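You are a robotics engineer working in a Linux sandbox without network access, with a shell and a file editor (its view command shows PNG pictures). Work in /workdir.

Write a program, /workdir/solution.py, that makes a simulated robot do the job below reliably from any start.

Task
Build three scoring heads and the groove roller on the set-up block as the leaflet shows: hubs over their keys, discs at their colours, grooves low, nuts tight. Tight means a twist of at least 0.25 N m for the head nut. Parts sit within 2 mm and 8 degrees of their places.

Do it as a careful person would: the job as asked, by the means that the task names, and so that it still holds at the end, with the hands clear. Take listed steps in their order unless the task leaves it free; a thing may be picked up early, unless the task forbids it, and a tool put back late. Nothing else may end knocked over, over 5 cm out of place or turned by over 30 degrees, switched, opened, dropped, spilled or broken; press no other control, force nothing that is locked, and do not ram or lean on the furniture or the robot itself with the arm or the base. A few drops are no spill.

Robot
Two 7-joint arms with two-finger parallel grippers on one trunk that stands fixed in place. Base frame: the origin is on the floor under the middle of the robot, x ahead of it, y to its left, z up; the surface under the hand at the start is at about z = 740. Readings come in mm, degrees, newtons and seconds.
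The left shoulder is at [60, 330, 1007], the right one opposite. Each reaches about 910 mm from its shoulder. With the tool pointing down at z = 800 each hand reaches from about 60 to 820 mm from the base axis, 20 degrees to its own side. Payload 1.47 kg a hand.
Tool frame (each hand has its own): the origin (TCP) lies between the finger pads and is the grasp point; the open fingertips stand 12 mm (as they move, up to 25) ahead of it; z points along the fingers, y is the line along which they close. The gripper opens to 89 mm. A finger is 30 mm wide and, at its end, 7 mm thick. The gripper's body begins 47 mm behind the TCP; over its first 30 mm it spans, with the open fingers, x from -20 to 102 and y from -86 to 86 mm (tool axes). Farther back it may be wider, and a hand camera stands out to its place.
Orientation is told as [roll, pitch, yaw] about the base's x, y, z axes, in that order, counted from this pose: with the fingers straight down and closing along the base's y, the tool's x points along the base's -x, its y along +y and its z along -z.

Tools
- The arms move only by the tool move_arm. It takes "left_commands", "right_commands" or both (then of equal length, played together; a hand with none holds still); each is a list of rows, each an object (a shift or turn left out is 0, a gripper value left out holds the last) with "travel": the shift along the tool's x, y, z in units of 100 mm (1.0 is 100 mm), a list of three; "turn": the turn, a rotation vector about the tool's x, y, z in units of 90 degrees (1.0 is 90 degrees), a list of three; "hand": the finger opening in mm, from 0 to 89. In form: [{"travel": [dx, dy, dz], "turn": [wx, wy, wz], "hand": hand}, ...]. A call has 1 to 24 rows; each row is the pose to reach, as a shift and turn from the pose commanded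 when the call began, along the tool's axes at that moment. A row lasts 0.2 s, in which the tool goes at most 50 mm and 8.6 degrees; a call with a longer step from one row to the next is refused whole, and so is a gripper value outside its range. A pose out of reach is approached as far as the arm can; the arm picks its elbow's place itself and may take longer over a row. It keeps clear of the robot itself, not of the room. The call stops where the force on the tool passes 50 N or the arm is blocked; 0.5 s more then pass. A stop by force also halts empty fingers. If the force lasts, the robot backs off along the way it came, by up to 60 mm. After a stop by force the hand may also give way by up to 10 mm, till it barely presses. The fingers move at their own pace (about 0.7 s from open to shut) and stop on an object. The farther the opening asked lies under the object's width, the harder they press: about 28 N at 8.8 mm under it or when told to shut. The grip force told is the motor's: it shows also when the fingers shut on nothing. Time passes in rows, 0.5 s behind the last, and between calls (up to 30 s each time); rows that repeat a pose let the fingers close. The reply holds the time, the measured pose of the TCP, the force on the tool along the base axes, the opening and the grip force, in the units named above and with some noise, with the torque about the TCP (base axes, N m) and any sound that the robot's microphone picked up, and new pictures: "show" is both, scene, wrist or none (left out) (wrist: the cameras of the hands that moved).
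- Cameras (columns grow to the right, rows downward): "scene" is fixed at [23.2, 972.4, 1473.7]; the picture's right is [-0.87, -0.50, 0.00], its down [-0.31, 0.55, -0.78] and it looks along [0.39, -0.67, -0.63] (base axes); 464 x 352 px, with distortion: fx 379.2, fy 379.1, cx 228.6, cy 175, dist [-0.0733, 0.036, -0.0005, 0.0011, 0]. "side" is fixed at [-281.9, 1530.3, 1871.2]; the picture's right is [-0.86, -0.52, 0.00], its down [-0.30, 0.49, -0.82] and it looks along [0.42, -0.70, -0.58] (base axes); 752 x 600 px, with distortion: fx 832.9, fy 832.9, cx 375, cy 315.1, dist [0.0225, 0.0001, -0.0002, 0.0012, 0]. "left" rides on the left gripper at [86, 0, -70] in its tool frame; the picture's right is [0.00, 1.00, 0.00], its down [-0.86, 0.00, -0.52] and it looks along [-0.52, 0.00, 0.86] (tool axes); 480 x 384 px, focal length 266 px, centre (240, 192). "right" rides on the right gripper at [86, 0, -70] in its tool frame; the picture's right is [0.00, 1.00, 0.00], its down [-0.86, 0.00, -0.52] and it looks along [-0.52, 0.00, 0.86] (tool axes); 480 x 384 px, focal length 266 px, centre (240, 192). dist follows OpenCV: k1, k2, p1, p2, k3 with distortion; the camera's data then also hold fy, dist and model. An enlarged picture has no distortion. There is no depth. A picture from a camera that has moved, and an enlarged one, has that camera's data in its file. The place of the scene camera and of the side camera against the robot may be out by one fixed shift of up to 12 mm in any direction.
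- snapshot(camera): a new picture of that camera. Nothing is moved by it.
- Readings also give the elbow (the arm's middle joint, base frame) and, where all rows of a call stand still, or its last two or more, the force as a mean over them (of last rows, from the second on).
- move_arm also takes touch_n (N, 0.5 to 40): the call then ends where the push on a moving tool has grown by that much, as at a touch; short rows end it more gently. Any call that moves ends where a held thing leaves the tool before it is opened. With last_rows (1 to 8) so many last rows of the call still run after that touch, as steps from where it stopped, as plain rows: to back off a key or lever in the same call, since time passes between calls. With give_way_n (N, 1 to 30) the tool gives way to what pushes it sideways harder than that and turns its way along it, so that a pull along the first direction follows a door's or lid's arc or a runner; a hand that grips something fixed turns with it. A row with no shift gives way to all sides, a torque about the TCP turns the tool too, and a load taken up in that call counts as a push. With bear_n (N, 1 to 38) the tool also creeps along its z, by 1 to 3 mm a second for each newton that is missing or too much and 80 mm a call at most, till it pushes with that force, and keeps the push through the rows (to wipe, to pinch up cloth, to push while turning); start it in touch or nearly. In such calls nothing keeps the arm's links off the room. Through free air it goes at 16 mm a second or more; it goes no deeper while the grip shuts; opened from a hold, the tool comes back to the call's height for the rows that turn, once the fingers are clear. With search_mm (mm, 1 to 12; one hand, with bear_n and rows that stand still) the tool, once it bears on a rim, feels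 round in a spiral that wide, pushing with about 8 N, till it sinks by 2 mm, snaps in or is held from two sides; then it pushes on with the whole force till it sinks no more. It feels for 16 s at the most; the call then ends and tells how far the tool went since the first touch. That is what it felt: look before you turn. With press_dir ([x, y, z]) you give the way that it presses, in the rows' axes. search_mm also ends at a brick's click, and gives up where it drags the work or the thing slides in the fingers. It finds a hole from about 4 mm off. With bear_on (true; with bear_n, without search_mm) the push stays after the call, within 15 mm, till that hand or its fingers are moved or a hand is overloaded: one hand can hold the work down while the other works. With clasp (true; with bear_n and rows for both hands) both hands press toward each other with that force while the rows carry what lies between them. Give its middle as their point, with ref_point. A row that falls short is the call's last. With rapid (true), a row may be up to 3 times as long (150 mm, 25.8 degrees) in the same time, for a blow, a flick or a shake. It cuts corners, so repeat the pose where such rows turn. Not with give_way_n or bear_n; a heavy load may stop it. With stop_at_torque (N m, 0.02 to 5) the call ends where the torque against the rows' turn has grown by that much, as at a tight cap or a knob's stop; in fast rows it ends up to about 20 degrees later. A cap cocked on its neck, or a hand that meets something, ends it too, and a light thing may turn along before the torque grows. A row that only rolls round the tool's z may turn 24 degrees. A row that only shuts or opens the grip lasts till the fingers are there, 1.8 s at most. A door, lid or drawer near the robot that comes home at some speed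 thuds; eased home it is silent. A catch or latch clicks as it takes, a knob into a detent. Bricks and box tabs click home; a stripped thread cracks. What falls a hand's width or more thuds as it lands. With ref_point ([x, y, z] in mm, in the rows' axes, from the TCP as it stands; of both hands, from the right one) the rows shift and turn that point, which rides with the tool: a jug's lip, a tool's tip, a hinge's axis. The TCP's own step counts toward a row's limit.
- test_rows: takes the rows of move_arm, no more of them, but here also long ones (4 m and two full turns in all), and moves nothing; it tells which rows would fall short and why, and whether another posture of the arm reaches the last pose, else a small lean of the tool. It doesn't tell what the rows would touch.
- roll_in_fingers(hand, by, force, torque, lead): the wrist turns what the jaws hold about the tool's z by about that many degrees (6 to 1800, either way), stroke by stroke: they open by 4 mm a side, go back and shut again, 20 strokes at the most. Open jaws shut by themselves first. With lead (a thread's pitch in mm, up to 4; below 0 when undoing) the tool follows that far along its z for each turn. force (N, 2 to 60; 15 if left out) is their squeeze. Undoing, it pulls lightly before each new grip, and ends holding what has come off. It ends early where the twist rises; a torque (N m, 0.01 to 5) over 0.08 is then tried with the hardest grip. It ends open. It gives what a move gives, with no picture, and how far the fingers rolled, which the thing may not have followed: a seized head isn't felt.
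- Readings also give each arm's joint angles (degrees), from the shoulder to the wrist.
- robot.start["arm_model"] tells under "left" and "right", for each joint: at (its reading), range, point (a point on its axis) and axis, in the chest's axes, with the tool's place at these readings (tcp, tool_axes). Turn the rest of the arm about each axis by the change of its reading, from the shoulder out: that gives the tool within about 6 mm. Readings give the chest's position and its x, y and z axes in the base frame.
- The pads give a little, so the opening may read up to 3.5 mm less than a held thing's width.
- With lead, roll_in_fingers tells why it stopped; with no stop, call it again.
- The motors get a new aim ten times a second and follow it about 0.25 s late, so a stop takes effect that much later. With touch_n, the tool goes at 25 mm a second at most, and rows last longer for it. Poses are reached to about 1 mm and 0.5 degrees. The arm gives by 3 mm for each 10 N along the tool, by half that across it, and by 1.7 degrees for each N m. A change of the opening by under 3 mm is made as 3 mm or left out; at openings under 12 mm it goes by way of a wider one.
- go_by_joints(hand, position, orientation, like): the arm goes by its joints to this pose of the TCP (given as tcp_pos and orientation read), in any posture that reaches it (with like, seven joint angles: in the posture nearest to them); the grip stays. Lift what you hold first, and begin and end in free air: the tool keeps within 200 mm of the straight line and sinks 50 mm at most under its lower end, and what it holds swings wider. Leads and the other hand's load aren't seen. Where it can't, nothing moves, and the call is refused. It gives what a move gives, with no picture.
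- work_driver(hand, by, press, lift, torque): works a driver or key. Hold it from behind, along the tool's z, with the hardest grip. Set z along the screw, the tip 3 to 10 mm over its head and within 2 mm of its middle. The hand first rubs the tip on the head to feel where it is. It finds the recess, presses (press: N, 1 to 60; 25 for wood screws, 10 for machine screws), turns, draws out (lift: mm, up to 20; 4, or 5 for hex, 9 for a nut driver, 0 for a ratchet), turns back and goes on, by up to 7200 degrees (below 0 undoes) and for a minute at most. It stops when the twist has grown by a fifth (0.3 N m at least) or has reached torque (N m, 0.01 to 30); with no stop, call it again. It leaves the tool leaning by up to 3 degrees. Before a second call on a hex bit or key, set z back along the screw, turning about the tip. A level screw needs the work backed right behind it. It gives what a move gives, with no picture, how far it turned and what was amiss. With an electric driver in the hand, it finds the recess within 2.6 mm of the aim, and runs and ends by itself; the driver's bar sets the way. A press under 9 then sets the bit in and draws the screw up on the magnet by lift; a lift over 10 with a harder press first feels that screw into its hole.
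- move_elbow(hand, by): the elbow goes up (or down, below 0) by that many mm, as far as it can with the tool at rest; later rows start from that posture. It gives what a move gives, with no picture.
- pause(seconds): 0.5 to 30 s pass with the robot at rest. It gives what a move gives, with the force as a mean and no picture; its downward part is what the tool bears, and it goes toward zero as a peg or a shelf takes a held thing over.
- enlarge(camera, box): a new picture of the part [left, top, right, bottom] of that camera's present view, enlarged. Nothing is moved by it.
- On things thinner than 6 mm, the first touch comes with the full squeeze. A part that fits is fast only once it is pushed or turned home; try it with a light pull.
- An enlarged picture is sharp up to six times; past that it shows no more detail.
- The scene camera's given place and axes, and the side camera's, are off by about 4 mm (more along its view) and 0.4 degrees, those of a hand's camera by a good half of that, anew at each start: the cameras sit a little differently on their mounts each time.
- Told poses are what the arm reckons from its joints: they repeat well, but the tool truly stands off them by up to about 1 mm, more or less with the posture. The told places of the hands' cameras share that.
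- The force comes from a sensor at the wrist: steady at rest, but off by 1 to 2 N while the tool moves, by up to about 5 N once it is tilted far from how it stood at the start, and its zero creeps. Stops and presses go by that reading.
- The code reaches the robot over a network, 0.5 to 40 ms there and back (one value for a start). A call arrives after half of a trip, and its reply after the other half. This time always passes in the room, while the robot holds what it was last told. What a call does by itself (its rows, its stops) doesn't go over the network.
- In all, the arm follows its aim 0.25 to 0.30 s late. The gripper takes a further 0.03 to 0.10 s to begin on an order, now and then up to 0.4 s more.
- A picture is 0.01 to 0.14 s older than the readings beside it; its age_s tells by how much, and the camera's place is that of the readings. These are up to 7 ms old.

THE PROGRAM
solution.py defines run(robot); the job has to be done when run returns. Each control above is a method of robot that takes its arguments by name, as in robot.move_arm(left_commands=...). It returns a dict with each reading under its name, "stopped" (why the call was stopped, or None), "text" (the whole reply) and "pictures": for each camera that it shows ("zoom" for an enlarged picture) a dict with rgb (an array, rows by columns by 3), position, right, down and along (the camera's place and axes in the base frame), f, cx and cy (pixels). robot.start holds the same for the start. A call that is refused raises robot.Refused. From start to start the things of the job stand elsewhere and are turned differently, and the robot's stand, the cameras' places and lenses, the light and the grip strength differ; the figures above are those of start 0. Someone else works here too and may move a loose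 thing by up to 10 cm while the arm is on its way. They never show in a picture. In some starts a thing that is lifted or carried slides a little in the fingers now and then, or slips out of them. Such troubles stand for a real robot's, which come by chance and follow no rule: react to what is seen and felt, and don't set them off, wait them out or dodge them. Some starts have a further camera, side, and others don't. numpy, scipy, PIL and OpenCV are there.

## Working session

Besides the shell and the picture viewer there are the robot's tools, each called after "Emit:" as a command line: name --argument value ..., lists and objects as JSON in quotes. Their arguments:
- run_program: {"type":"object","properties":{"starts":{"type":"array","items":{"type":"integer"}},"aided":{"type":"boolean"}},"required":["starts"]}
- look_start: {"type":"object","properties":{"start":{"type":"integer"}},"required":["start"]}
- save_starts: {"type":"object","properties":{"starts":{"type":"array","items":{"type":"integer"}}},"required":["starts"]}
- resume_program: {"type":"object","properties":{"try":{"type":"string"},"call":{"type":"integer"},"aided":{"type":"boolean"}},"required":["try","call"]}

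Start 0 reads:
clock: 0.0
left_tcp_pos: [406.6, 221.2, 1090.4]
left_orientation: [0.0, 0.1, 0.1]
left_ft_force: [0.0, 0.0, 0.0]
left_moment: [0.0, 0.0, 0.0]
left_opening: 88.9
left_grasp_force: 0.2
left_joint angles: [36.6, -23.1, -15.1, 118.4, -5.9, 84.0, -156.7]
left_elbow: [13.0, 382.0, 1295.9]
right_tcp_pos: [422.7, -188.4, 1004.7]
right_orientation: [0.0, 0.0, -0.1]
right_ft_force: [0.0, 0.0, 0.0]
right_moment: [0.0, 0.0, 0.0]
right_opening: 88.9
right_grasp_force: 0.1
right_joint angles: [81.2, -28.4, -50.5, 126.8, -22.6, 73.5, -138.9]
right_elbow: [83.0, -445.1, 1281.1]
chest position: [0.1, -0.1, 1007.2]
chest axes: [[1.0, -0.0002, 0.0], [0.0002, 1.0, 0.0], [0.0, 0.0, 1.0]]
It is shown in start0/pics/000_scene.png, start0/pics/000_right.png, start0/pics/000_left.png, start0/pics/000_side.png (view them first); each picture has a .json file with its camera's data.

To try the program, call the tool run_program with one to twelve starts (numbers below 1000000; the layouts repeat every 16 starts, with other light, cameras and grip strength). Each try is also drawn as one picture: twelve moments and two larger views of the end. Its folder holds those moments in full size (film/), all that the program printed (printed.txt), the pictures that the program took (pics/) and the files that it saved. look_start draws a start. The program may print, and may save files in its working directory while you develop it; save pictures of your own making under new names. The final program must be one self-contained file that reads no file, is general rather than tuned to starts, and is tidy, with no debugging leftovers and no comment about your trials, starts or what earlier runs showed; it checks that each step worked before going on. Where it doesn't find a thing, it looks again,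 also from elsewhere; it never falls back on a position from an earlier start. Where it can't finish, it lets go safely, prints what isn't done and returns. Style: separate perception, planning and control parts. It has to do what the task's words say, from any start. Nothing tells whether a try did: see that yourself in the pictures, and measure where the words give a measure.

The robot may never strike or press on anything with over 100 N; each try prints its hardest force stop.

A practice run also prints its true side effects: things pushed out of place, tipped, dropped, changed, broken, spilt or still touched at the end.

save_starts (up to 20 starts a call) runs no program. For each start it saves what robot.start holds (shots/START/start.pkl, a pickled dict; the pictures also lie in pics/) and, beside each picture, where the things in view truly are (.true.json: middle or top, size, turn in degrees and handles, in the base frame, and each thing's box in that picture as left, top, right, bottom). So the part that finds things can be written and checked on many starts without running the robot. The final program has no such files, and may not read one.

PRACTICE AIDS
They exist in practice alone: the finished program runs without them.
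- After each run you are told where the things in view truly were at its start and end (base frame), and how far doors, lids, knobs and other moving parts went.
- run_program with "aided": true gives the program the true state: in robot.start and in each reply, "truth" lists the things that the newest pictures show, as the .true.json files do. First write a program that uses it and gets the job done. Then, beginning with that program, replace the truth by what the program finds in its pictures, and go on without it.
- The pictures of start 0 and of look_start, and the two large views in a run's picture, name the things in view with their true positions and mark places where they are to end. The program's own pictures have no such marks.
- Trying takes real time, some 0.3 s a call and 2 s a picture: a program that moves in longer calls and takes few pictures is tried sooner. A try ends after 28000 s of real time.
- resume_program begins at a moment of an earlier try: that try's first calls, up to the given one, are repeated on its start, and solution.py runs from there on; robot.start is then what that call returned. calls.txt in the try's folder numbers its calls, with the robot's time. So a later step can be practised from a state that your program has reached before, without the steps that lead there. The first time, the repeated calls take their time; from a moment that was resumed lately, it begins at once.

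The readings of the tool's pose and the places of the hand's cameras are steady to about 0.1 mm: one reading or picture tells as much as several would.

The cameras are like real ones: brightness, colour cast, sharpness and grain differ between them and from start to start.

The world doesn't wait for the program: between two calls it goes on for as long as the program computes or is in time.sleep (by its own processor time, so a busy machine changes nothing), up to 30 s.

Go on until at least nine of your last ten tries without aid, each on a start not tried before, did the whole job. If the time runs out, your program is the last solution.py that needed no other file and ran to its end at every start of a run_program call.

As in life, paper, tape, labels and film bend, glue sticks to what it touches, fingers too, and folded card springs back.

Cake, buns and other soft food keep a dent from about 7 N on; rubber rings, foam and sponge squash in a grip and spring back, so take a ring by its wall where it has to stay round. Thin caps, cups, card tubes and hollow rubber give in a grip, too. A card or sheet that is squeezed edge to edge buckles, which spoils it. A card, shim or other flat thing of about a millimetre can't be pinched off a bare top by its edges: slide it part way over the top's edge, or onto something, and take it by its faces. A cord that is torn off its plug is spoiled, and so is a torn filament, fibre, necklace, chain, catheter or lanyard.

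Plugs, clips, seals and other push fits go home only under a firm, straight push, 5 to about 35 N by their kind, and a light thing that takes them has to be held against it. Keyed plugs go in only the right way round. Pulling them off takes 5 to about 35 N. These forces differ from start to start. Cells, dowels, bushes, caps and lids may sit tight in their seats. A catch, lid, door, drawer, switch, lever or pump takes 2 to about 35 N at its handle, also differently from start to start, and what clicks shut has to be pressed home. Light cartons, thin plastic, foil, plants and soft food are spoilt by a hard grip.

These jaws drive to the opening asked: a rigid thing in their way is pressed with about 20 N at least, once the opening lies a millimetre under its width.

```bash
cd /workdir; ls -laR . | head -50; nproc; free -g; python3 -c "import numpy, scipy, cv2, PIL; print(numpy.__version__, scipy.__version__, cv2.__version__, PIL.__version__)"; python3 --version; for f in start0/pics/*.json; do echo $f; cat $f; echo; done
```

```text
.:
total 16
drwxr-xr-x  4 agent agent 4096 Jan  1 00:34 .
drwxr-xr-x 22 root  root  4096 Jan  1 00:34 ..
drwxr-xr-x  2 agent agent 4096 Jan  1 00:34 pics
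drwxr-xr-x  3 agent agent 4096 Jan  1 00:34 start0

./pics:
total 8
drwxr-xr-x 2 agent agent 4096 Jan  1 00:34 .
drwxr-xr-x 4 agent agent 4096 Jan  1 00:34 ..

./start0:
total 12
drwxr-xr-x 3 agent agent 4096 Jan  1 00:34 .
drwxr-xr-x 4 agent agent 4096 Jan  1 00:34 ..
drwxr-xr-x 2 agent agent 4096 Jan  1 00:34 pics

./start0/pics:
total 1464
drwxr-xr-x 2 agent agent   4096 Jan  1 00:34 .
drwxr-xr-x 3 agent agent   4096 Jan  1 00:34 ..
-rw-r--r-- 1 agent agent    192 Jan  1  1970 000_left.json
-rw-r--r-- 1 agent agent 272476 Jan  1  1970 000_left.png
-rw-r--r-- 1 agent agent    195 Jan  1  1970 000_right.json
-rw-r--r-- 1 agent agent 267210 Jan  1  1970 000_right.png
-rw-r--r-- 1 agent agent    271 Jan  1  1970 000_scene.json
-rw-r--r-- 1 agent agent 284805 Jan  1  1970 000_scene.png
-rw-r--r-- 1 agent agent    276 Jan  1  1970 000_side.json
-rw-r--r-- 1 agent agent 640726 Jan  1  1970 000_side.png
2
               total        used        free      shared  buff/cache   available
Mem:               3           0           3           0           0           3
Swap:              0           0           0
2.3.5 1.16.1 4.12.0 12.3.0
Python 3.13.15
start0/pics/000_left.json
{"position": [320.3, 221.7, 1160.6], "right": [-0.0019, 1.0, 0.0009], "down": [0.8558, 0.0011, 0.5174], "along": [0.5174, 0.0018, -0.8558], "f": 266.5, "cx": 240.0, "cy": 192.0, "age_s": 0.05}
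start0/pics/000_right.json
{"position": [337.5, -188.9, 1074.9], "right": [0.0007, 1.0, 0.0002], "down": [0.8555, -0.0007, 0.5178], "along": [0.5178, -0.0001, -0.8555], "f": 266.5, "cx": 240.0, "cy": 192.0, "age_s": 0.027}
start0/pics/000_scene.json
{"position": [23.2, 972.4, 1473.7], "right": [-0.8673, -0.4978, 0.0], "down": [-0.314, 0.547, -0.776], "along": [0.3863, -0.6731, -0.6307], "f": 379.2, "cx": 228.6, "cy": 175.0, "fy": 379.1, "dist": [-0.0733, 0.036, -0.0005, 0.0011, 0], "model": "radial", "age_s": 0.042}
start0/pics/000_side.json
{"position": [-281.9, 1530.3, 1871.2], "right": [-0.8568, -0.5156, 0.0], "down": [-0.2975, 0.4943, -0.8168], "along": [0.4212, -0.6998, -0.577], "f": 832.9, "cx": 375.0, "cy": 315.1, "fy": 832.9, "dist": [0.0225, 0.0001, -0.0002, 0.0012, 0], "model": "radial", "age_s": 0.021}
```

View /workdir/start0/pics/000_scene.png

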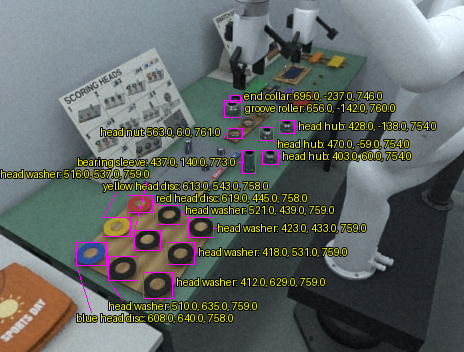

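View /workdir/start0/pics/000_right.png

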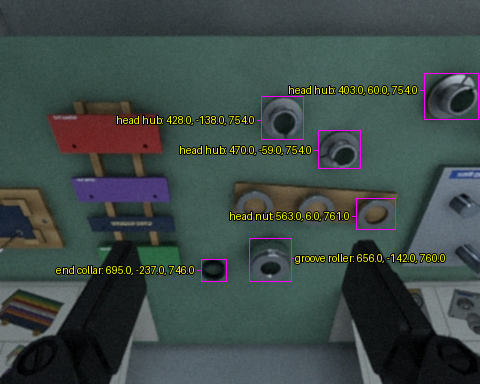

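View /workdir/start0/pics/000_left.png

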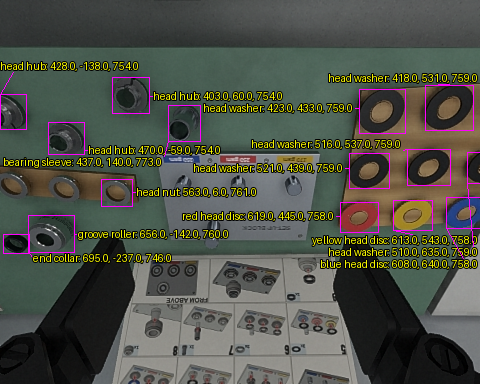

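View /workdir/start0/pics/000_side.png

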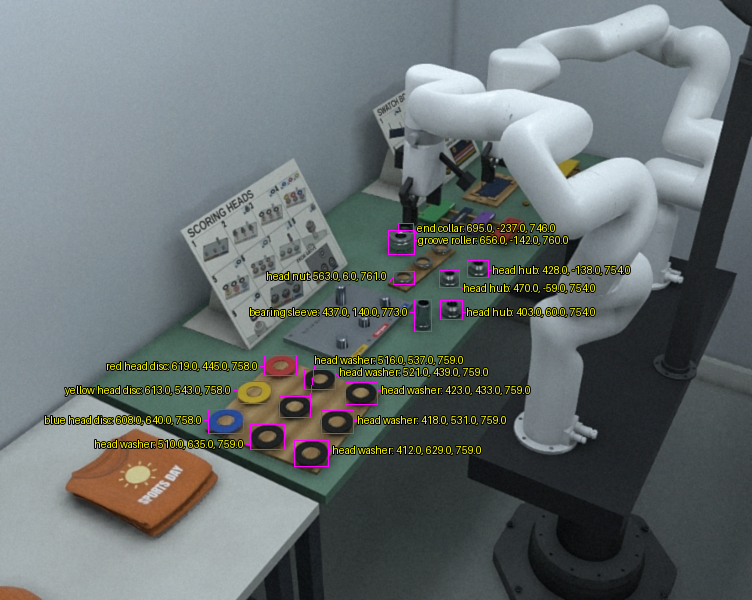

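Emit:
save_starts --starts '[0,1,2,3,4,5,6,7,8,9,10,11,12,13,14,15]'

```text
shots/0: start.pkl, pics/000_scene.true.json, pics/000_right.true.json, pics/000_left.true.json, pics/000_side.true.json
shots/1: start.pkl, pics/000_scene.true.json, pics/000_right.true.json, pics/000_left.true.json, pics/000_side.true.json
shots/2: start.pkl, pics/000_scene.true.json, pics/000_right.true.json, pics/000_left.true.json, pics/000_side.true.json
shots/3: start.pkl, pics/000_scene.true.json, pics/000_right.true.json, pics/000_left.true.json, pics/000_side.true.json
shots/4: start.pkl, pics/000_scene.true.json, pics/000_right.true.json, pics/000_left.true.json, pics/000_side.true.json
shots/5: start.pkl, pics/000_scene.true.json, pics/000_right.true.json, pics/000_left.true.json, pics/000_side.true.json
shots/6: start.pkl, pics/000_scene.true.json, pics/000_right.true.json, pics/000_left.true.json, pics/000_side.true.json
shots/7: start.pkl, pics/000_scene.true.json, pics/000_right.true.json, pics/000_left.true.json, pics/000_side.true.json
shots/8: start.pkl, pics/000_scene.true.json, pics/000_right.true.json, pics/000_left.true.json, pics/000_side.true.json
shots/9: start.pkl, pics/000_scene.true.json, pics/000_right.true.json, pics/000_left.true.json, pics/000_side.true.json
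shots/10: start.pkl, pics/000_scene.true.json, pics/000_right.true.json, pics/000_left.true.json, pics/000_side.true.json
shots/11: start.pkl, pics/000_scene.true.json, pics/000_right.true.json, pics/000_left.true.json, pics/000_side.true.json
shots/12: start.pkl, pics/000_scene.true.json, pics/000_right.true.json, pics/000_left.true.json, pics/000_side.true.json
shots/13: start.pkl, pics/000_scene.true.json, pics/000_right.true.json, pics/000_left.true.json, pics/000_side.true.json
shots/14: start.pkl, pics/000_scene.true.json, pics/000_right.true.json, pics/000_left.true.json, pics/000_side.true.json
shots/15: start.pkl, pics/000_scene.true.json, pics/000_right.true.json, pics/000_left.true.json, pics/000_side.true.json
```

```bash
cd /workdir; ls shots/0 shots/0/pics; cat shots/0/pics/000_left.true.json; python3 -c "
import pickle
d=pickle.load(open('shots/0/start.pkl','rb'))
for k,v in d.items():
    if k=='pictures':
        for c,p in v.items(): print(c,{kk:(vv if kk!='rgb' else vv.shape) for kk,vv in p.items()})
    else: print(k,v)
"
```

```text
shots/0:
pics
start.pkl

shots/0/pics:
000_left.json
000_left.png
000_left.true.json
000_right.json
000_right.png
000_right.true.json
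000_scene.json
000_scene.png
000_scene.true.json
000_side.json
000_side.png
000_side.true.json
{"time_s": 0.0, "things": [{"name": "head hub", "centre": [403.0, 60.0, 754.0], "size": [51.0, 51.0, 28.0], "yaw": -109.0, "tilt": 0, "foot_top_z": [740.0, 768.0], "box": [112, 77, 149, 113]}, {"name": "head washer", "centre": [412.0, 629.0, 759.0], "size": [65.0, 65.0, 4.0], "yaw": -87.0, "tilt": 0, "foot_top_z": [757.0, 761.0]}, {"name": "yellow head disc", "centre": [613.0, 543.0, 758.0], "size": [69.0, 69.0, 2.0], "yaw": -87.0, "tilt": 0, "foot_top_z": [757.0, 759.0], "box": [393, 200, 432, 230]}, {"name": "head washer", "centre": [418.0, 531.0, 759.0], "size": [65.0, 65.0, 4.0], "yaw": -87.0, "tilt": 0, "foot_top_z": [757.0, 761.0], "box": [425, 85, 473, 130]}, {"name": "head hub", "centre": [470.0, -59.0, 754.0], "size": [51.0, 51.0, 28.0], "yaw": 20.0, "tilt": 0, "foot_top_z": [740.0, 768.0], "box": [48, 122, 84, 154]}, {"name": "head washer", "centre": [423.0, 433.0, 759.0], "size": [65.0, 65.0, 4.0], "yaw": -87.0, "tilt": 0, "foot_top_z": [757.0, 761.0], "box": [359, 89, 405, 133]}, {"name": "red head disc", "centre": [619.0, 445.0, 758.0], "size": [69.0, 69.0, 2.0], "yaw": -17.0, "tilt": 0, "foot_top_z": [757.0, 759.0], "box": [340, 202, 378, 232]}, {"name": "head washer", "centre": [510.0, 635.0, 759.0], "size": [65.0, 65.0, 4.0], "yaw": -87.0, "tilt": 0, "foot_top_z": [757.0, 761.0], "box": [467, 152, 480, 183]}, {"name": "head hub", "centre": [428.0, -138.0, 754.0], "size": [51.0, 51.0, 28.0], "yaw": 105.0, "tilt": 0, "foot_top_z": [740.0, 768.0], "box": [0, 94, 26, 129]}, {"name": "head washer", "centre": [516.0, 537.0, 759.0], "size": [65.0, 65.0, 4.0], "yaw": -87.0, "tilt": 0, "foot_top_z": [757.0, 761.0], "box": [407, 149, 450, 185]}, {"name": "blue head disc",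 "centre": [608.0, 640.0, 758.0], "size": [69.0, 69.0, 2.0], "yaw": 53.0, "tilt": 0, "foot_top_z": [757.0, 759.0], "box": [446, 197, 480, 228]}, {"name": "head washer", "centre": [521.0, 439.0, 759.0], "size": [65.0, 65.0, 4.0], "yaw": -87.0, "tilt": 0, "foot_top_z": [757.0, 761.0], "box": [349, 153, 389, 188]}, {"name": "bearing sleeve", "centre": [437.0, 140.0, 773.0], "size": [40.0, 40.0, 66.0], "yaw": -160.0, "tilt": 0, "foot_top_z": [740.0, 806.0], "box": [168, 105, 200, 141]}, {"name": "groove roller", "centre": [656.0, -142.0, 760.0], "size": [67.0, 67.0, 40.0], "yaw": 128.0, "tilt": 0, "foot_top_z": [740.0, 780.0], "box": [28, 215, 74, 252]}, {"name": "end collar", "centre": [695.0, -237.0, 746.0], "size": [42.0, 42.0, 13.0], "yaw": -58.0, "tilt": 0, "foot_top_z": [740.0, 753.0], "box": [3, 234, 29, 253]}, {"name": "head nut", "centre": [563.0, 6.0, 761.0], "size": [51.0, 51.0, 8.0], "yaw": -94.0, "tilt": 0, "foot_top_z": [757.0, 765.0], "box": [101, 179, 132, 206]}]}stopped None
text clock: 0.0
left_tcp_pos: [406.6, 221.2, 1090.4]
left_orientation: [0.0, 0.1, 0.1]
left_ft_force: [0.0, 0.0, 0.0]
left_moment: [0.0, 0.0, 0.0]
left_opening: 88.9
left_grasp_force: 0.2
left_joint angles: [36.6, -23.1, -15.1, 118.4, -5.9, 84.0, -156.7]
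left_elbow: [13.0, 382.0, 1295.9]
right_tcp_pos: [422.7, -188.4, 1004.7]
right_orientation: [0.0, 0.0, -0.1]
right_ft_force: [0.0, 0.0, 0.0]
right_moment: [0.0, 0.0, 0.0]
right_opening: 88.9
right_grasp_force: 0.1
right_joint angles: [81.2, -28.4, -50.5, 126.8, -22.6, 73.5, -138.9]
right_elbow: [83.0, -445.1, 1281.1]
chest position: [0.1, -0.1, 1007.2]
chest axes: [[1.0, -0.0002, 0.0], [0.0002, 1.0, 0.0], [0.0, 0.0, 1.0]]
clock 0.0
left_tcp_pos [406.6, 221.2, 1090.4]
left_orientation [0.0, 0.1, 0.1]
left_ft_force [0.0, 0.0, 0.0]
left_moment [0.0, 0.0, 0.0]
left_opening 88.9
left_grasp_force 0.2
left_joint angles [36.6, -23.1, -15.1, 118.4, -5.9, 84.0, -156.7]
left_elbow [13.0, 382.0, 1295.9]
right_tcp_pos [422.7, -188.4, 1004.7]
right_orientation [0.0, 0.0, -0.1]
right_ft_force [0.0, 0.0, 0.0]
right_moment [0.0, 0.0, 0.0]
right_opening 88.9
right_grasp_force 0.1
right_joint angles [81.2, -28.4, -50.5, 126.8, -22.6, 73.5, -138.9]
right_elbow [83.0, -445.1, 1281.1]
chest position [0.1, -0.1, 1007.2]
chest axes [[1.0, -0.0002, 0.0], [0.0002, 1.0, 0.0], [0.0, 0.0, 1.0]]
scene {'position': array([  23.2,  972.4, 1473.7]), 'right': array([-0.8673, -0.4978,  0.    ]), 'down': array([-0.314,  0.547, -0.776]), 'along': array([ 0.3863, -0.6731, -0.6307]), 'f': 379.2, 'cx': 228.6, 'cy': 175.0, 'fy': 379.1, 'dist': array([-0.0733,  0.036 , -0.0005,  0.0011,  0.    ]), 'model': 'radial', 'age_s': 0.042, 'rgb': (352, 464, 3)}
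right {'position': array([ 337.5, -188.9, 1074.9]), 'right': array([7.e-04, 1.e+00, 2.e-04]), 'down': array([ 8.555e-01, -7.000e-04,  5.178e-01]), 'along': array([ 5.178e-01, -1.000e-04, -8.555e-01]), 'f': 266.5, 'cx': 240.0, 'cy': 192.0, 'age_s': 0.027, 'rgb': (384, 480, 3)}
left {'position': array([ 320.3,  221.7, 1160.6]), 'right': array([-1.9e-03,  1.0e+00,  9.0e-04]), 'down': array([0.8558, 0.0011, 0.5174]), 'along': array([ 0.5174,  0.0018, -0.8558]), 'f': 266.5, 'cx': 240.0, 'cy': 192.0, 'age_s': 0.05, 'rgb': (384, 480, 3)}
side {'position': array([-281.9, 1530.3, 1871.2]), 'right': array([-0.8568, -0.5156,  0.    ]), 'down': array([-0.2975,  0.4943, -0.8168]), 'along': array([ 0.4212, -0.6998, -0.577 ]), 'f': 832.9, 'cx': 375.0, 'cy': 315.1, 'fy': 832.9, 'dist': array([ 0.0225,  0.0001, -0.0002,  0.0012,  0.    ]), 'model': 'radial', 'age_s': 0.021, 'rgb': (600, 752, 3)}
arm_model {'left': {'at': [36.58, -23.1, -15.11, 118.42, -5.89, 84.05, -156.66], 'range': [[-175.0, 175.0], [-116.0, 118.0], [-175.0, 175.0], [-3.0, 181.0], [-175.0, 175.0], [-95.0, 178.0], [-175.0, 175.0]], 'point': [[60.0, 330.0, 0.0], [60.0, 330.0, 0.0], [-32.3, 398.5, 269.5], [13.3, 381.7, 289.4], [336.8, 251.4, 330.2], [336.8, 251.4, 330.2], [406.5, 221.4, 233.1]], 'axis': [[0.0, 0.0, -1.0], [0.596, 0.803, 0.0], [0.3151, -0.2339, -0.9198], [0.3829, 0.9181, -0.1023], [-0.9137, 0.3927, 0.1046], [0.3948, 0.9188, -0.0002], [0.0009, -0.0002, 1.0]], 'slides': [False, False, False, False, False, False, False], 'tcp': [406.4, 221.4, 83.3], 'tool_axes': [[-1.0, -0.0015, 0.0009], [-0.0015, 1.0, 0.0002], [-0.0009, 0.0002, -1.0]]}, 'right': {'at': [81.22, -28.45, -50.5, 126.82, -22.55, 73.49, -138.85], 'range': [[-175.0, 175.0], [-116.0, 118.0], [-175.0, 175.0], [-3.0, 181.0], [-175.0, 175.0], [-95.0, 178.0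], [-175.0, 175.0]], 'point': [[60.0, -330.0, 0.0], [60.0, -330.0, 0.0], [38.7, -467.9, 257.6], [83.2, -445.1, 273.5], [365.5, -238.3, 244.7], [365.5, -238.3, 244.7], [422.8, -188.3, 147.7]], 'axis': [[0.0, 0.0, 1.0], [-0.9883, 0.1527, 0.0], [-0.0727, -0.4708, 0.8793], [-0.525, 0.7677, 0.3676], [0.7224, 0.6302, -0.2844], [-0.6574, 0.7535, -0.0001], [-0.0002, -0.0003, -1.0]], 'slides': [False, False, False, False, False, False, False], 'tcp': [422.7, -188.4, -2.1], 'tool_axes': [[-1.0, 0.0008, 0.0002], [0.0008, 1.0, -0.0003], [-0.0002, -0.0003, -1.0]]}}
```

```bash
cd /workdir; python3 -c "
from PIL import Image
for cam,(w,h) in {'side':(752,600),}.items():
  for half in (0,1,2,3):
    im=Image.new('RGB',(w*2,h*2))
    for i in range(4):
        im.paste(Image.open(f'shots/{half*4+i}/pics/000_{cam}.png'),((i%2)*w,(i//2)*h))
    im.save(f'/tmp/m_{cam}{half}.png')
for half in (0,1):
    im=Image.new('RGB',(480*4,384*4))
    for i in range(8):
        for j,cam in enumerate(['right','left']):
            im.paste(Image.open(f'shots/{half*8+i}/pics/000_{cam}.png'),(((i%2)*2+j)*480,(i//2)*384))
    im.save(f'/tmp/m_w{half}.png')
"
cat > solution.py <<'E'
def run(robot):
    for box in ([120,240,360,384],[130,140,340,260]):
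        robot.enlarge(camera='left', box=box)
    robot.enlarge(camera='side', box=[170,150,360,350])
    robot.enlarge(camera='side', box=[270,250,430,370])
E
```

```text
(no output)
```

View /tmp/m_w0.png

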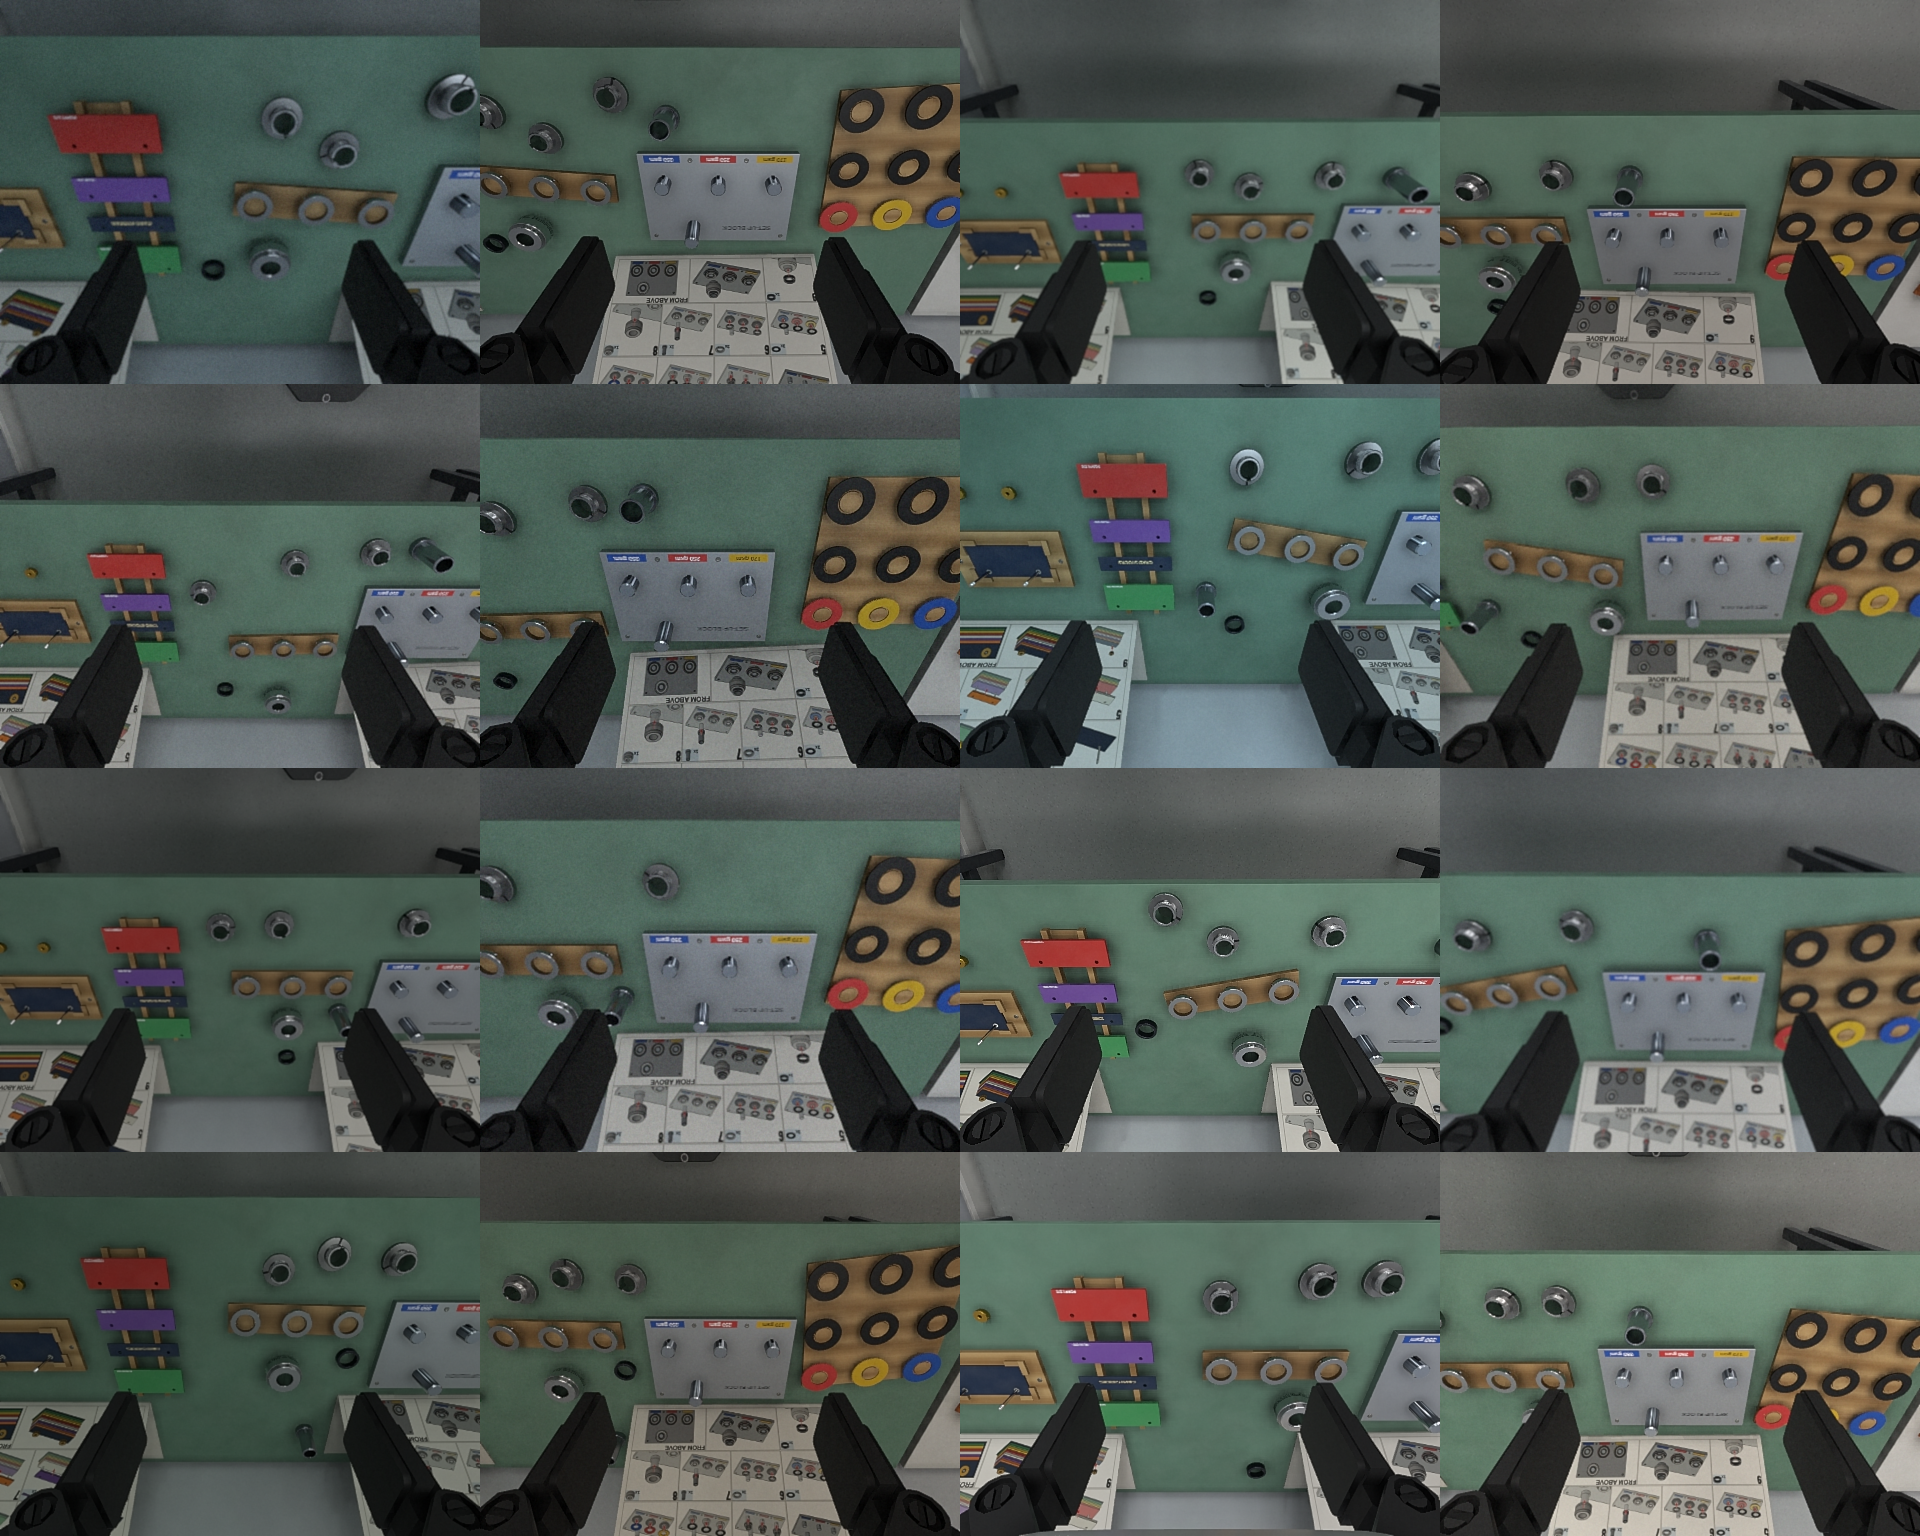

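Emit:
run_program --starts '[0]' --aided true

```text
start 0: the program ran to its end; ended at 0 s after 4 calls; force stops 0; side effects: none; picture: runs/002_start0/film.png
truly, at the start (base frame, mm): head hub middle [403.0, 60.0, 754.0], turned -109.0 degrees; head washer middle [412.0, 629.0, 759.0], turned -87.0 degrees; yellow head disc middle [613.0, 543.0, 758.0], turned -87.0 degrees; head washer middle [418.0, 531.0, 759.0], turned -87.0 degrees; head hub middle [470.0, -59.0, 754.0], turned 20.0 degrees; head washer middle [423.0, 433.0, 759.0], turned -87.0 degrees; red head disc middle [619.0, 445.0, 758.0], turned -17.0 degrees; head washer middle [510.0, 635.0, 759.0], turned -87.0 degrees; head hub middle [428.0, -138.0, 754.0], turned 105.0 degrees; head washer middle [516.0, 537.0, 759.0], turned -87.0 degrees; blue head disc middle [608.0, 640.0, 758.0], turned 53.0 degrees; head washer middle [521.0, 439.0, 759.0], turned -87.0 degrees; bearing sleeve middle [437.0, 140.0, 773.0], turned -160.0 degrees; groove roller middle [656.0, -142.0, 760.0], turned 128.0 degrees; end collar middle [695.0, -237.0, 746.0], turned -58.0 degrees; head nut middle [563.0, 6.0, 761.0], turned -94.0 degrees
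truly, at the end (base frame, mm): head hub middle [403.0, 60.0, 754.0], turned -109.0 degrees; head washer middle [412.0, 629.0, 759.0], turned -87.0 degrees; yellow head disc middle [613.0, 543.0, 758.0], turned -87.0 degrees; head washer middle [418.0, 531.0, 759.0], turned -87.0 degrees; head hub middle [470.0, -59.0, 754.0], turned 20.0 degrees; head washer middle [423.0, 433.0, 759.0], turned -87.0 degrees; red head disc middle [619.0, 445.0, 758.0], turned -17.0 degrees; head washer middle [510.0, 635.0, 759.0], turned -87.0 degrees; head hub middle [428.0, -138.0, 754.0], turned 105.0 degrees; head washer middle [516.0, 537.0, 759.0], turned -87.0 degrees; blue head disc middle [608.0, 640.0, 758.0], turned 53.0 degrees; head washer middle [521.0, 439.0, 759.0], turned -87.0 degrees; bearing sleeve middle [437.0, 140.0, 773.0], turned -160.0 degrees; groove roller middle [656.0, -142.0, 760.0], turned 128.0 degrees; end collar middle [695.0, -237.0, 746.0], turned -58.0 degrees; head nut middle [563.0, 6.0, 761.0], turned -94.0 degrees
```

```bash
cd /workdir; ls -R runs; cat runs/002_start0/calls.txt; cat runs/002_start0/pics/*zoom*.json; python3 -c "
from PIL import Image; import glob
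for f in sorted(glob.glob('runs/002_start0/pics/*.png')): print(f, Image.open(f).size)"
```

```text
runs:
002_start0

runs/002_start0:
calls.txt
film
film.png
pics
printed.txt
solution.py

runs/002_start0/film:
00_0s.png
01_0s.png
02_0s.png
03_0s.png
04_0s.png
05_0s.png
06_0s.png
07_0s.png
08_0s.png
09_0s.png
10_0s.png
11_0s.png

runs/002_start0/pics:
000_left.json
000_left.png
000_right.json
000_right.png
000_scene.json
000_scene.png
000_side.json
000_side.png
001_zoom.json
001_zoom.png
002_zoom.json
002_zoom.png
003_zoom.json
003_zoom.png
004_zoom.json
004_zoom.png
1 0.1 s enlarge
2 0.1 s enlarge
3 0.1 s enlarge
4 0.2 s enlarge
{"position": [320.2, 221.7, 1160.6], "right": [-0.0018, 1.0, 0.0008], "down": [0.8559, 0.0011, 0.5172], "along": [0.5172, 0.0016, -0.8559], "f": 533.0, "cx": 240.0, "cy": 0.0, "age_s": 0.043}{"position": [320.2, 221.7, 1160.6], "right": [-0.0018, 1.0, 0.0008], "down": [0.856, 0.0011, 0.5171], "along": [0.5172, 0.0016, -0.856], "f": 609.2, "cx": 251.4, "cy": 173.7, "age_s": 0.04}{"position": [-281.9, 1530.3, 1871.2], "right": [-0.8568, -0.5156, 0.0], "down": [-0.2975, 0.4943, -0.8168], "along": [0.4212, -0.6998, -0.577], "f": 2497.1, "cx": 705.6, "cy": 494.4, "age_s": 0.041}{"position": [-281.9, 1530.3, 1871.2], "right": [-0.8568, -0.5156, 0.0], "down": [-0.2975, 0.4943, -0.8168], "along": [0.4212, -0.6998, -0.577], "f": 3914.9, "cx": 493.3, "cy": 323.2, "age_s": 0.048}runs/002_start0/pics/000_left.png (480, 384)
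runs/002_start0/pics/000_right.png (480, 384)
runs/002_start0/pics/000_scene.png (464, 352)
runs/002_start0/pics/000_side.png (752, 600)
runs/002_start0/pics/001_zoom.png (480, 384)
runs/002_start0/pics/002_zoom.png (480, 384)
runs/002_start0/pics/003_zoom.png (752, 599)
runs/002_start0/pics/004_zoom.png (752, 599)
```

View /workdir/runs/002_start0/film.png

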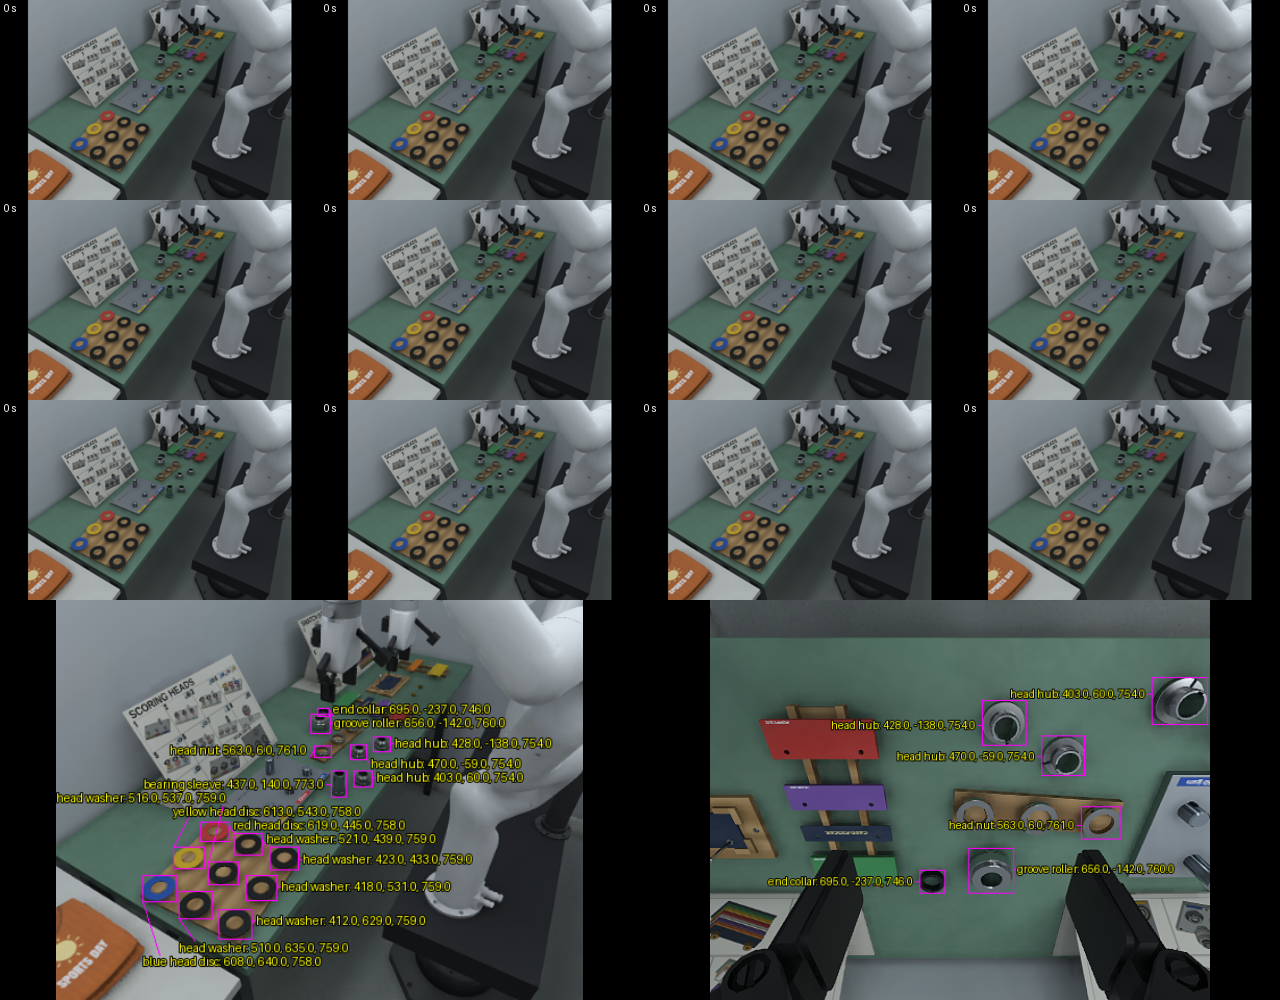

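```bash
mkdir -p /workdir/dev; cd /workdir; cat > dev/base.py <<'E'
import numpy as np, cv2, pickle
from scipy.spatial.transform import Rotation as Rot
R0=np.diag([-1.,1.,-1.])
def rmat(rpy): return Rot.from_euler('xyz',rpy,degrees=True).as_matrix()@R0
class Arm:
    def __init__(s,robot,side):
        s.robot=robot; s.side=side; s.last=robot.start; s.sync()
    def sync(s):
        s.p=np.array(s.last[s.side+'_tcp_pos'],float); s.R=rmat(s.last[s.side+'_orientation'])
    def rows(s,p,R,step=45,ang=8,hand=None):
        d=s.R.T@(np.array(p,float)-s.p); w=Rot.from_matrix(s.R.T@R).as_rotvec(degrees=True)
        n=max(1,int(np.ceil(max(np.linalg.norm(d)/step,np.linalg.norm(w)/ang))))
        return d,w,n
    def go(s,p,rpy=None,hand=None,step=45,ang=8,hold=0,**kw):
        R=s.R if rpy is None else rmat(rpy)
        p=np.array(p,float)
        while True:
            d,w,n=s.rows(p,R,step,ang)
            m=min(n,24-hold)
            rows=[dict(travel=list(d*(i+1)/n/100),turn=list(w*(i+1)/n/90)) for i in range(m)]
            rows+= [dict(rows[-1]) for _ in range(hold)]
            if hand is not None:
                for r in rows: r['hand']=hand
            r=s.robot.move_arm(**{s.side+'_commands':rows},**kw); s.last=r
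            if r['stopped']:
                print('stopped',r['stopped']); s.sync(); return r
            s.p=s.p+s.R@d*m/n; s.R=s.R@Rot.from_rotvec(w*m/n,degrees=True).as_matrix()
            if m==n: return r
    def show(s,tag=''):
        r=s.last; k=s.side
        print(tag,'cmd',s.p.round(1),'pos',r[k+'_tcp_pos'],r[k+'_orientation'],'F',r[k+'_ft_force'],'M',r[k+'_moment'],'open',r[k+'_opening'],r[k+'_grasp_force'],'t',r['clock'])
E
cat dev/base.py > solution.py; cat >> solution.py <<'E'
def run(robot):
    L=Arm(robot,'left')
    r=L.go([610,240,1000],[0,-35,0],show='wrist'); L.show(); print(r['text']); print(r.keys()); print(r['truth'])
    for y in (0,96,192):
        for x in (80,240):
            robot.enlarge(camera='left', box=[x,y,x+160,y+128])
    r=L.go([590,240,900],[0,20,0],show='wrist'); L.show()
    for y in (60,160):
        for x in (60,180,300):
            robot.enlarge(camera='left', box=[x,y,x+120,y+96])
E
```

```text
(no output)
```

Emit:
run_program --starts '[0]' --aided true

```text
start 0: the program ran to its end; ended at 4 s after 14 calls; force stops 0; side effects: none; picture: runs/003_start0/film.png
truly, at the start (base frame, mm): head hub middle [403.0, 60.0, 754.0], turned -109.0 degrees; head washer middle [412.0, 629.0, 759.0], turned -87.0 degrees; yellow head disc middle [613.0, 543.0, 758.0], turned -87.0 degrees; head washer middle [418.0, 531.0, 759.0], turned -87.0 degrees; head hub middle [470.0, -59.0, 754.0], turned 20.0 degrees; head washer middle [423.0, 433.0, 759.0], turned -87.0 degrees; red head disc middle [619.0, 445.0, 758.0], turned -17.0 degrees; head washer middle [510.0, 635.0, 759.0], turned -87.0 degrees; head hub middle [428.0, -138.0, 754.0], turned 105.0 degrees; head washer middle [516.0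, 537.0, 759.0], turned -87.0 degrees; blue head disc middle [608.0, 640.0, 758.0], turned 53.0 degrees; head washer middle [521.0, 439.0, 759.0], turned -87.0 degrees; bearing sleeve middle [437.0, 140.0, 773.0], turned -160.0 degrees; groove roller middle [656.0, -142.0, 760.0], turned 128.0 degrees; end collar middle [695.0, -237.0, 746.0], turned -58.0 degrees; head nut middle [563.0, 6.0, 761.0], turned -94.0 degrees
truly, at the end (base frame, mm): head hub middle [403.0, 60.0, 754.0], turned -109.0 degrees; head washer middle [412.0, 629.0, 759.0], turned -87.0 degrees; yellow head disc middle [613.0, 543.0, 758.0], turned -87.0 degrees; head washer middle [418.0, 531.0, 759.0], turned -87.0 degrees; head hub middle [470.0, -59.0, 754.0], turned 20.0 degrees; head washer middle [423.0, 433.0, 759.0], turned -87.0 degrees; red head disc middle [619.0, 445.0, 758.0], turned -17.0 degrees; head washer middle [510.0, 635.0, 759.0], turned -87.0 degrees; head hub middle [428.0, -138.0, 754.0], turned 105.0 degrees; head washer middle [516.0, 537.0, 759.0], turned -87.0 degrees; blue head disc middle [608.0, 640.0, 758.0], turned 53.0 degrees; head washer middle [521.0, 439.0, 759.0], turned -87.0 degrees; bearing sleeve middle [437.0, 140.0, 773.0], turned -160.0 degrees; groove roller middle [656.0, -142.0, 760.0], turned 128.0 degrees; end collar middle [695.0, -237.0, 746.0], turned -58.0 degrees; head nut middle [563.0, 6.0, 761.0], turned -94.0 degrees
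les', 'right_elbow', "left joints allow a turn about the tool's z of", 'chest position', 'chest axes', 'truth', 'pictures'])
[{'name': 'head hub', 'centre': [403.0, 60.0, 754.0], 'size': [51.0, 51.0, 28.0], 'yaw': -109.0, 'tilt': 0, 'foot_top_z': [740.0, 768.0]}, {'name': 'head washer', 'centre': [412.0, 629.0, 759.0], 'size': [65.0, 65.0, 4.0], 'yaw': -87.0, 'tilt': 0, 'foot_top_z': [757.0, 761.0]}, {'name': 'yellow head disc', 'centre': [613.0, 543.0, 758.0], 'size': [69.0, 69.0, 2.0], 'yaw': -87.0, 'tilt': 0, 'foot_top_z': [757.0, 759.0]}, {'name': 'head washer', 'centre': [418.0, 531.0, 759.0], 'size': [65.0, 65.0, 4.0], 'yaw': -87.0, 'tilt': 0, 'foot_top_z': [757.0, 761.0]}, {'name': 'head hub', 'centre': [470.0, -59.0, 754.0], 'size': [51.0, 51.0, 28.0], 'yaw': 20.0, 'tilt': 0, 'foot_top_z': [740.0, 768.0]}, {'name': 'head washer', 'centre': [423.0, 433.0, 759.0], 'size': [65.0, 65.0, 4.0], 'yaw': -87.0, 'tilt': 0, 'foot_top_z': [757.0, 761.0]}, {'name': 'red head disc', 'centre': [619.0, 445.0, 758.0], 'size': [69.0, 69.0, 2.0], 'yaw': -17.0, 'tilt': 0, 'foot_top_z': [757.0, 759.0]}, {'name': 'head washer', 'centre': [510.0, 635.0, 759.0], 'size': [65.0, 65.0, 4.0], 'yaw': -87.0, 'tilt': 0, 'foot_top_z': [757.0, 761.0]}, {'name': 'head hub', 'centre': [428.0, -138.0, 754.0], 'size': [51.0, 51.0, 28.0], 'yaw': 105.0, 'tilt': 0, 'foot_top_z': [740.0, 768.0]}, {'name': 'head washer', 'centre': [516.0, 537.0, 759.0], 'size': [65.0, 65.0, 4.0], 'yaw': -87.0, 'tilt': 0, 'foot_top_z': [757.0, 761.0]}, {'name': 'blue head disc', 'centre': [608.0, 640.0, 758.0], 'size': [69.0, 69.0, 2.0], 'yaw': 53.0, 'tilt': 0, 'foot_top_z': [757.0, 759.0]}, {'name': 'head washer', 'centre': [521.0, 439.0, 759.0], 'size': [65.0, 65.0, 4.0], 'yaw': -87.0, 'tilt': 0, 'foot_top_z': [757.0, 761.0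]}, {'name': 'bearing sleeve', 'centre': [437.0, 140.0, 773.0], 'size': [40.0, 40.0, 66.0], 'yaw': -160.0, 'tilt': 0, 'foot_top_z': [740.0, 806.0]}, {'name': 'groove roller', 'centre': [656.0, -142.0, 760.0], 'size': [67.0, 67.0, 40.0], 'yaw': 128.0, 'tilt': 0, 'foot_top_z': [740.0, 780.0]}, {'name': 'end collar', 'centre': [695.0, -237.0, 746.0], 'size': [42.0, 42.0, 13.0], 'yaw': -58.0, 'tilt': 0, 'foot_top_z': [740.0, 753.0]}, {'name': 'head nut', 'centre': [563.0, 6.0, 761.0], 'size': [51.0, 51.0, 8.0], 'yaw': -94.0, 'tilt': 0, 'foot_top_z': [757.0, 765.0]}]
 cmd [590. 240. 900.] pos [590.5, 240.0, 900.2] [0.1, 20.0, -0.1] F [0.2, 0.2, 0.1] M [-0.03, 0.03, 0.02] open 88.9 0.1 t 3.9
```

```bash
cd /workdir; head -c 1800 runs/003_start0/printed.txt; ls runs/003_start0/pics/*.png; cat > dev/mont.py <<'E'
import sys
from PIL import Image
out,cols,rot=sys.argv[1],int(sys.argv[2]),int(sys.argv[3]); fs=sys.argv[4:]
ims=[Image.open(f).convert('RGB').rotate(rot,expand=True) for f in fs]
w=max(i.width for i in ims); h=max(i.height for i in ims)
im=Image.new('RGB',(w*cols,h*((len(ims)+cols-1)//cols)))
for i,a in enumerate(ims): im.paste(a,((i%cols)*w,(i//cols)*h))
im.save(out)
E
cd runs/003_start0/pics; python3 /workdir/dev/mont.py /tmp/a.png 2 180 007_zoom.png 006_zoom.png 005_zoom.png 004_zoom.png 003_zoom.png 002_zoom.png 001_left.png 008_left.png
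```

```text
 cmd [ 610.  240. 1000.] pos [609.6, 241.1, 1000.2] [-0.1, -34.8, 0.2] F [0.6, 0.4, -0.1] M [-0.05, 0.04, -0.04] open 88.9 0.0 t 1.6
clock: 1.6
left_tcp_pos: [609.6, 241.1, 1000.2]
left_orientation: [-0.1, -34.8, 0.2]
left_ft_force: [0.6, 0.4, -0.1]
left_moment: [-0.05, 0.04, -0.04]
left_opening: 88.9
left_grasp_force: 0.0
left_joint angles: [30.6, -3.8, -20.9, 129.6, -19.4, 20.6, -154.3]
left_elbow: [94.7, 330.9, 1302.9]
right_tcp_pos: [422.7, -188.3, 1004.7]
right_orientation: [0.0, 0.0, 0.0]
right_ft_force: [0.4, -0.1, 0.1]
right_moment: [0.02, 0.04, 0.0]
right_opening: 88.9
right_grasp_force: 0.0
right_joint angles: [81.2, -28.5, -50.5, 126.9, -22.6, 73.5, -138.8]
right_elbow: [83.1, -445.1, 1280.0]
left joints allow a turn about the tool's z of: [20.0, -330.0]
chest position: [0.2, 0.0, 1007.2]
chest axes: [[1.0, 0.0, -0.0001], [0.0, 1.0, -0.0001], [0.0001, 0.0001, 1.0]]
dict_keys(['stopped', 'text', 'clock', 'left_tcp_pos', 'left_orientation', 'left_ft_force', 'left_moment', 'left_opening', 'left_grasp_force', 'left_joint angles', 'left_elbow', 'right_tcp_pos', 'right_orientation', 'right_ft_force', 'right_moment', 'right_opening', 'right_grasp_force', 'right_joint angles', 'right_elbow', "left joints allow a turn about the tool's z of", 'chest position', 'chest axes', 'truth', 'pictures'])
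[{'name': 'head hub', 'centre': [403.0, 60.0, 754.0], 'size': [51.0, 51.0, 28.0], 'yaw': -109.0, 'tilt': 0, 'foot_top_z': [740.0, 768.0]}, {'name': 'head washer', 'centre': [412.0, 629.0, 759.0], 'size': [65.0, 65.0, 4.0], 'yaw': -87.0, 'tilt': 0, 'foot_top_z': [757.0, 761.0]}, {'name': 'yellow head disc', 'centre': [613.0, 543.0, 758.0], 'size': [69.0, 69.0, 2.0], 'yaw': -87.0, 'tilt': 0, 'foot_top_z': [757.0, 759.0]}, {'name': 'head washer', 'centre': [418.0, 531.0, 759.0], 'runs/003_start0/pics/000_left.png
runs/003_start0/pics/000_right.png
runs/003_start0/pics/000_scene.png
runs/003_start0/pics/000_side.png
runs/003_start0/pics/001_left.png
runs/003_start0/pics/002_zoom.png
runs/003_start0/pics/003_zoom.png
runs/003_start0/pics/004_zoom.png
runs/003_start0/pics/005_zoom.png
runs/003_start0/pics/006_zoom.png
runs/003_start0/pics/007_zoom.png
runs/003_start0/pics/008_left.png
runs/003_start0/pics/009_zoom.png
runs/003_start0/pics/010_zoom.png
runs/003_start0/pics/011_zoom.png
runs/003_start0/pics/012_zoom.png
runs/003_start0/pics/013_zoom.png
runs/003_start0/pics/014_zoom.png
```

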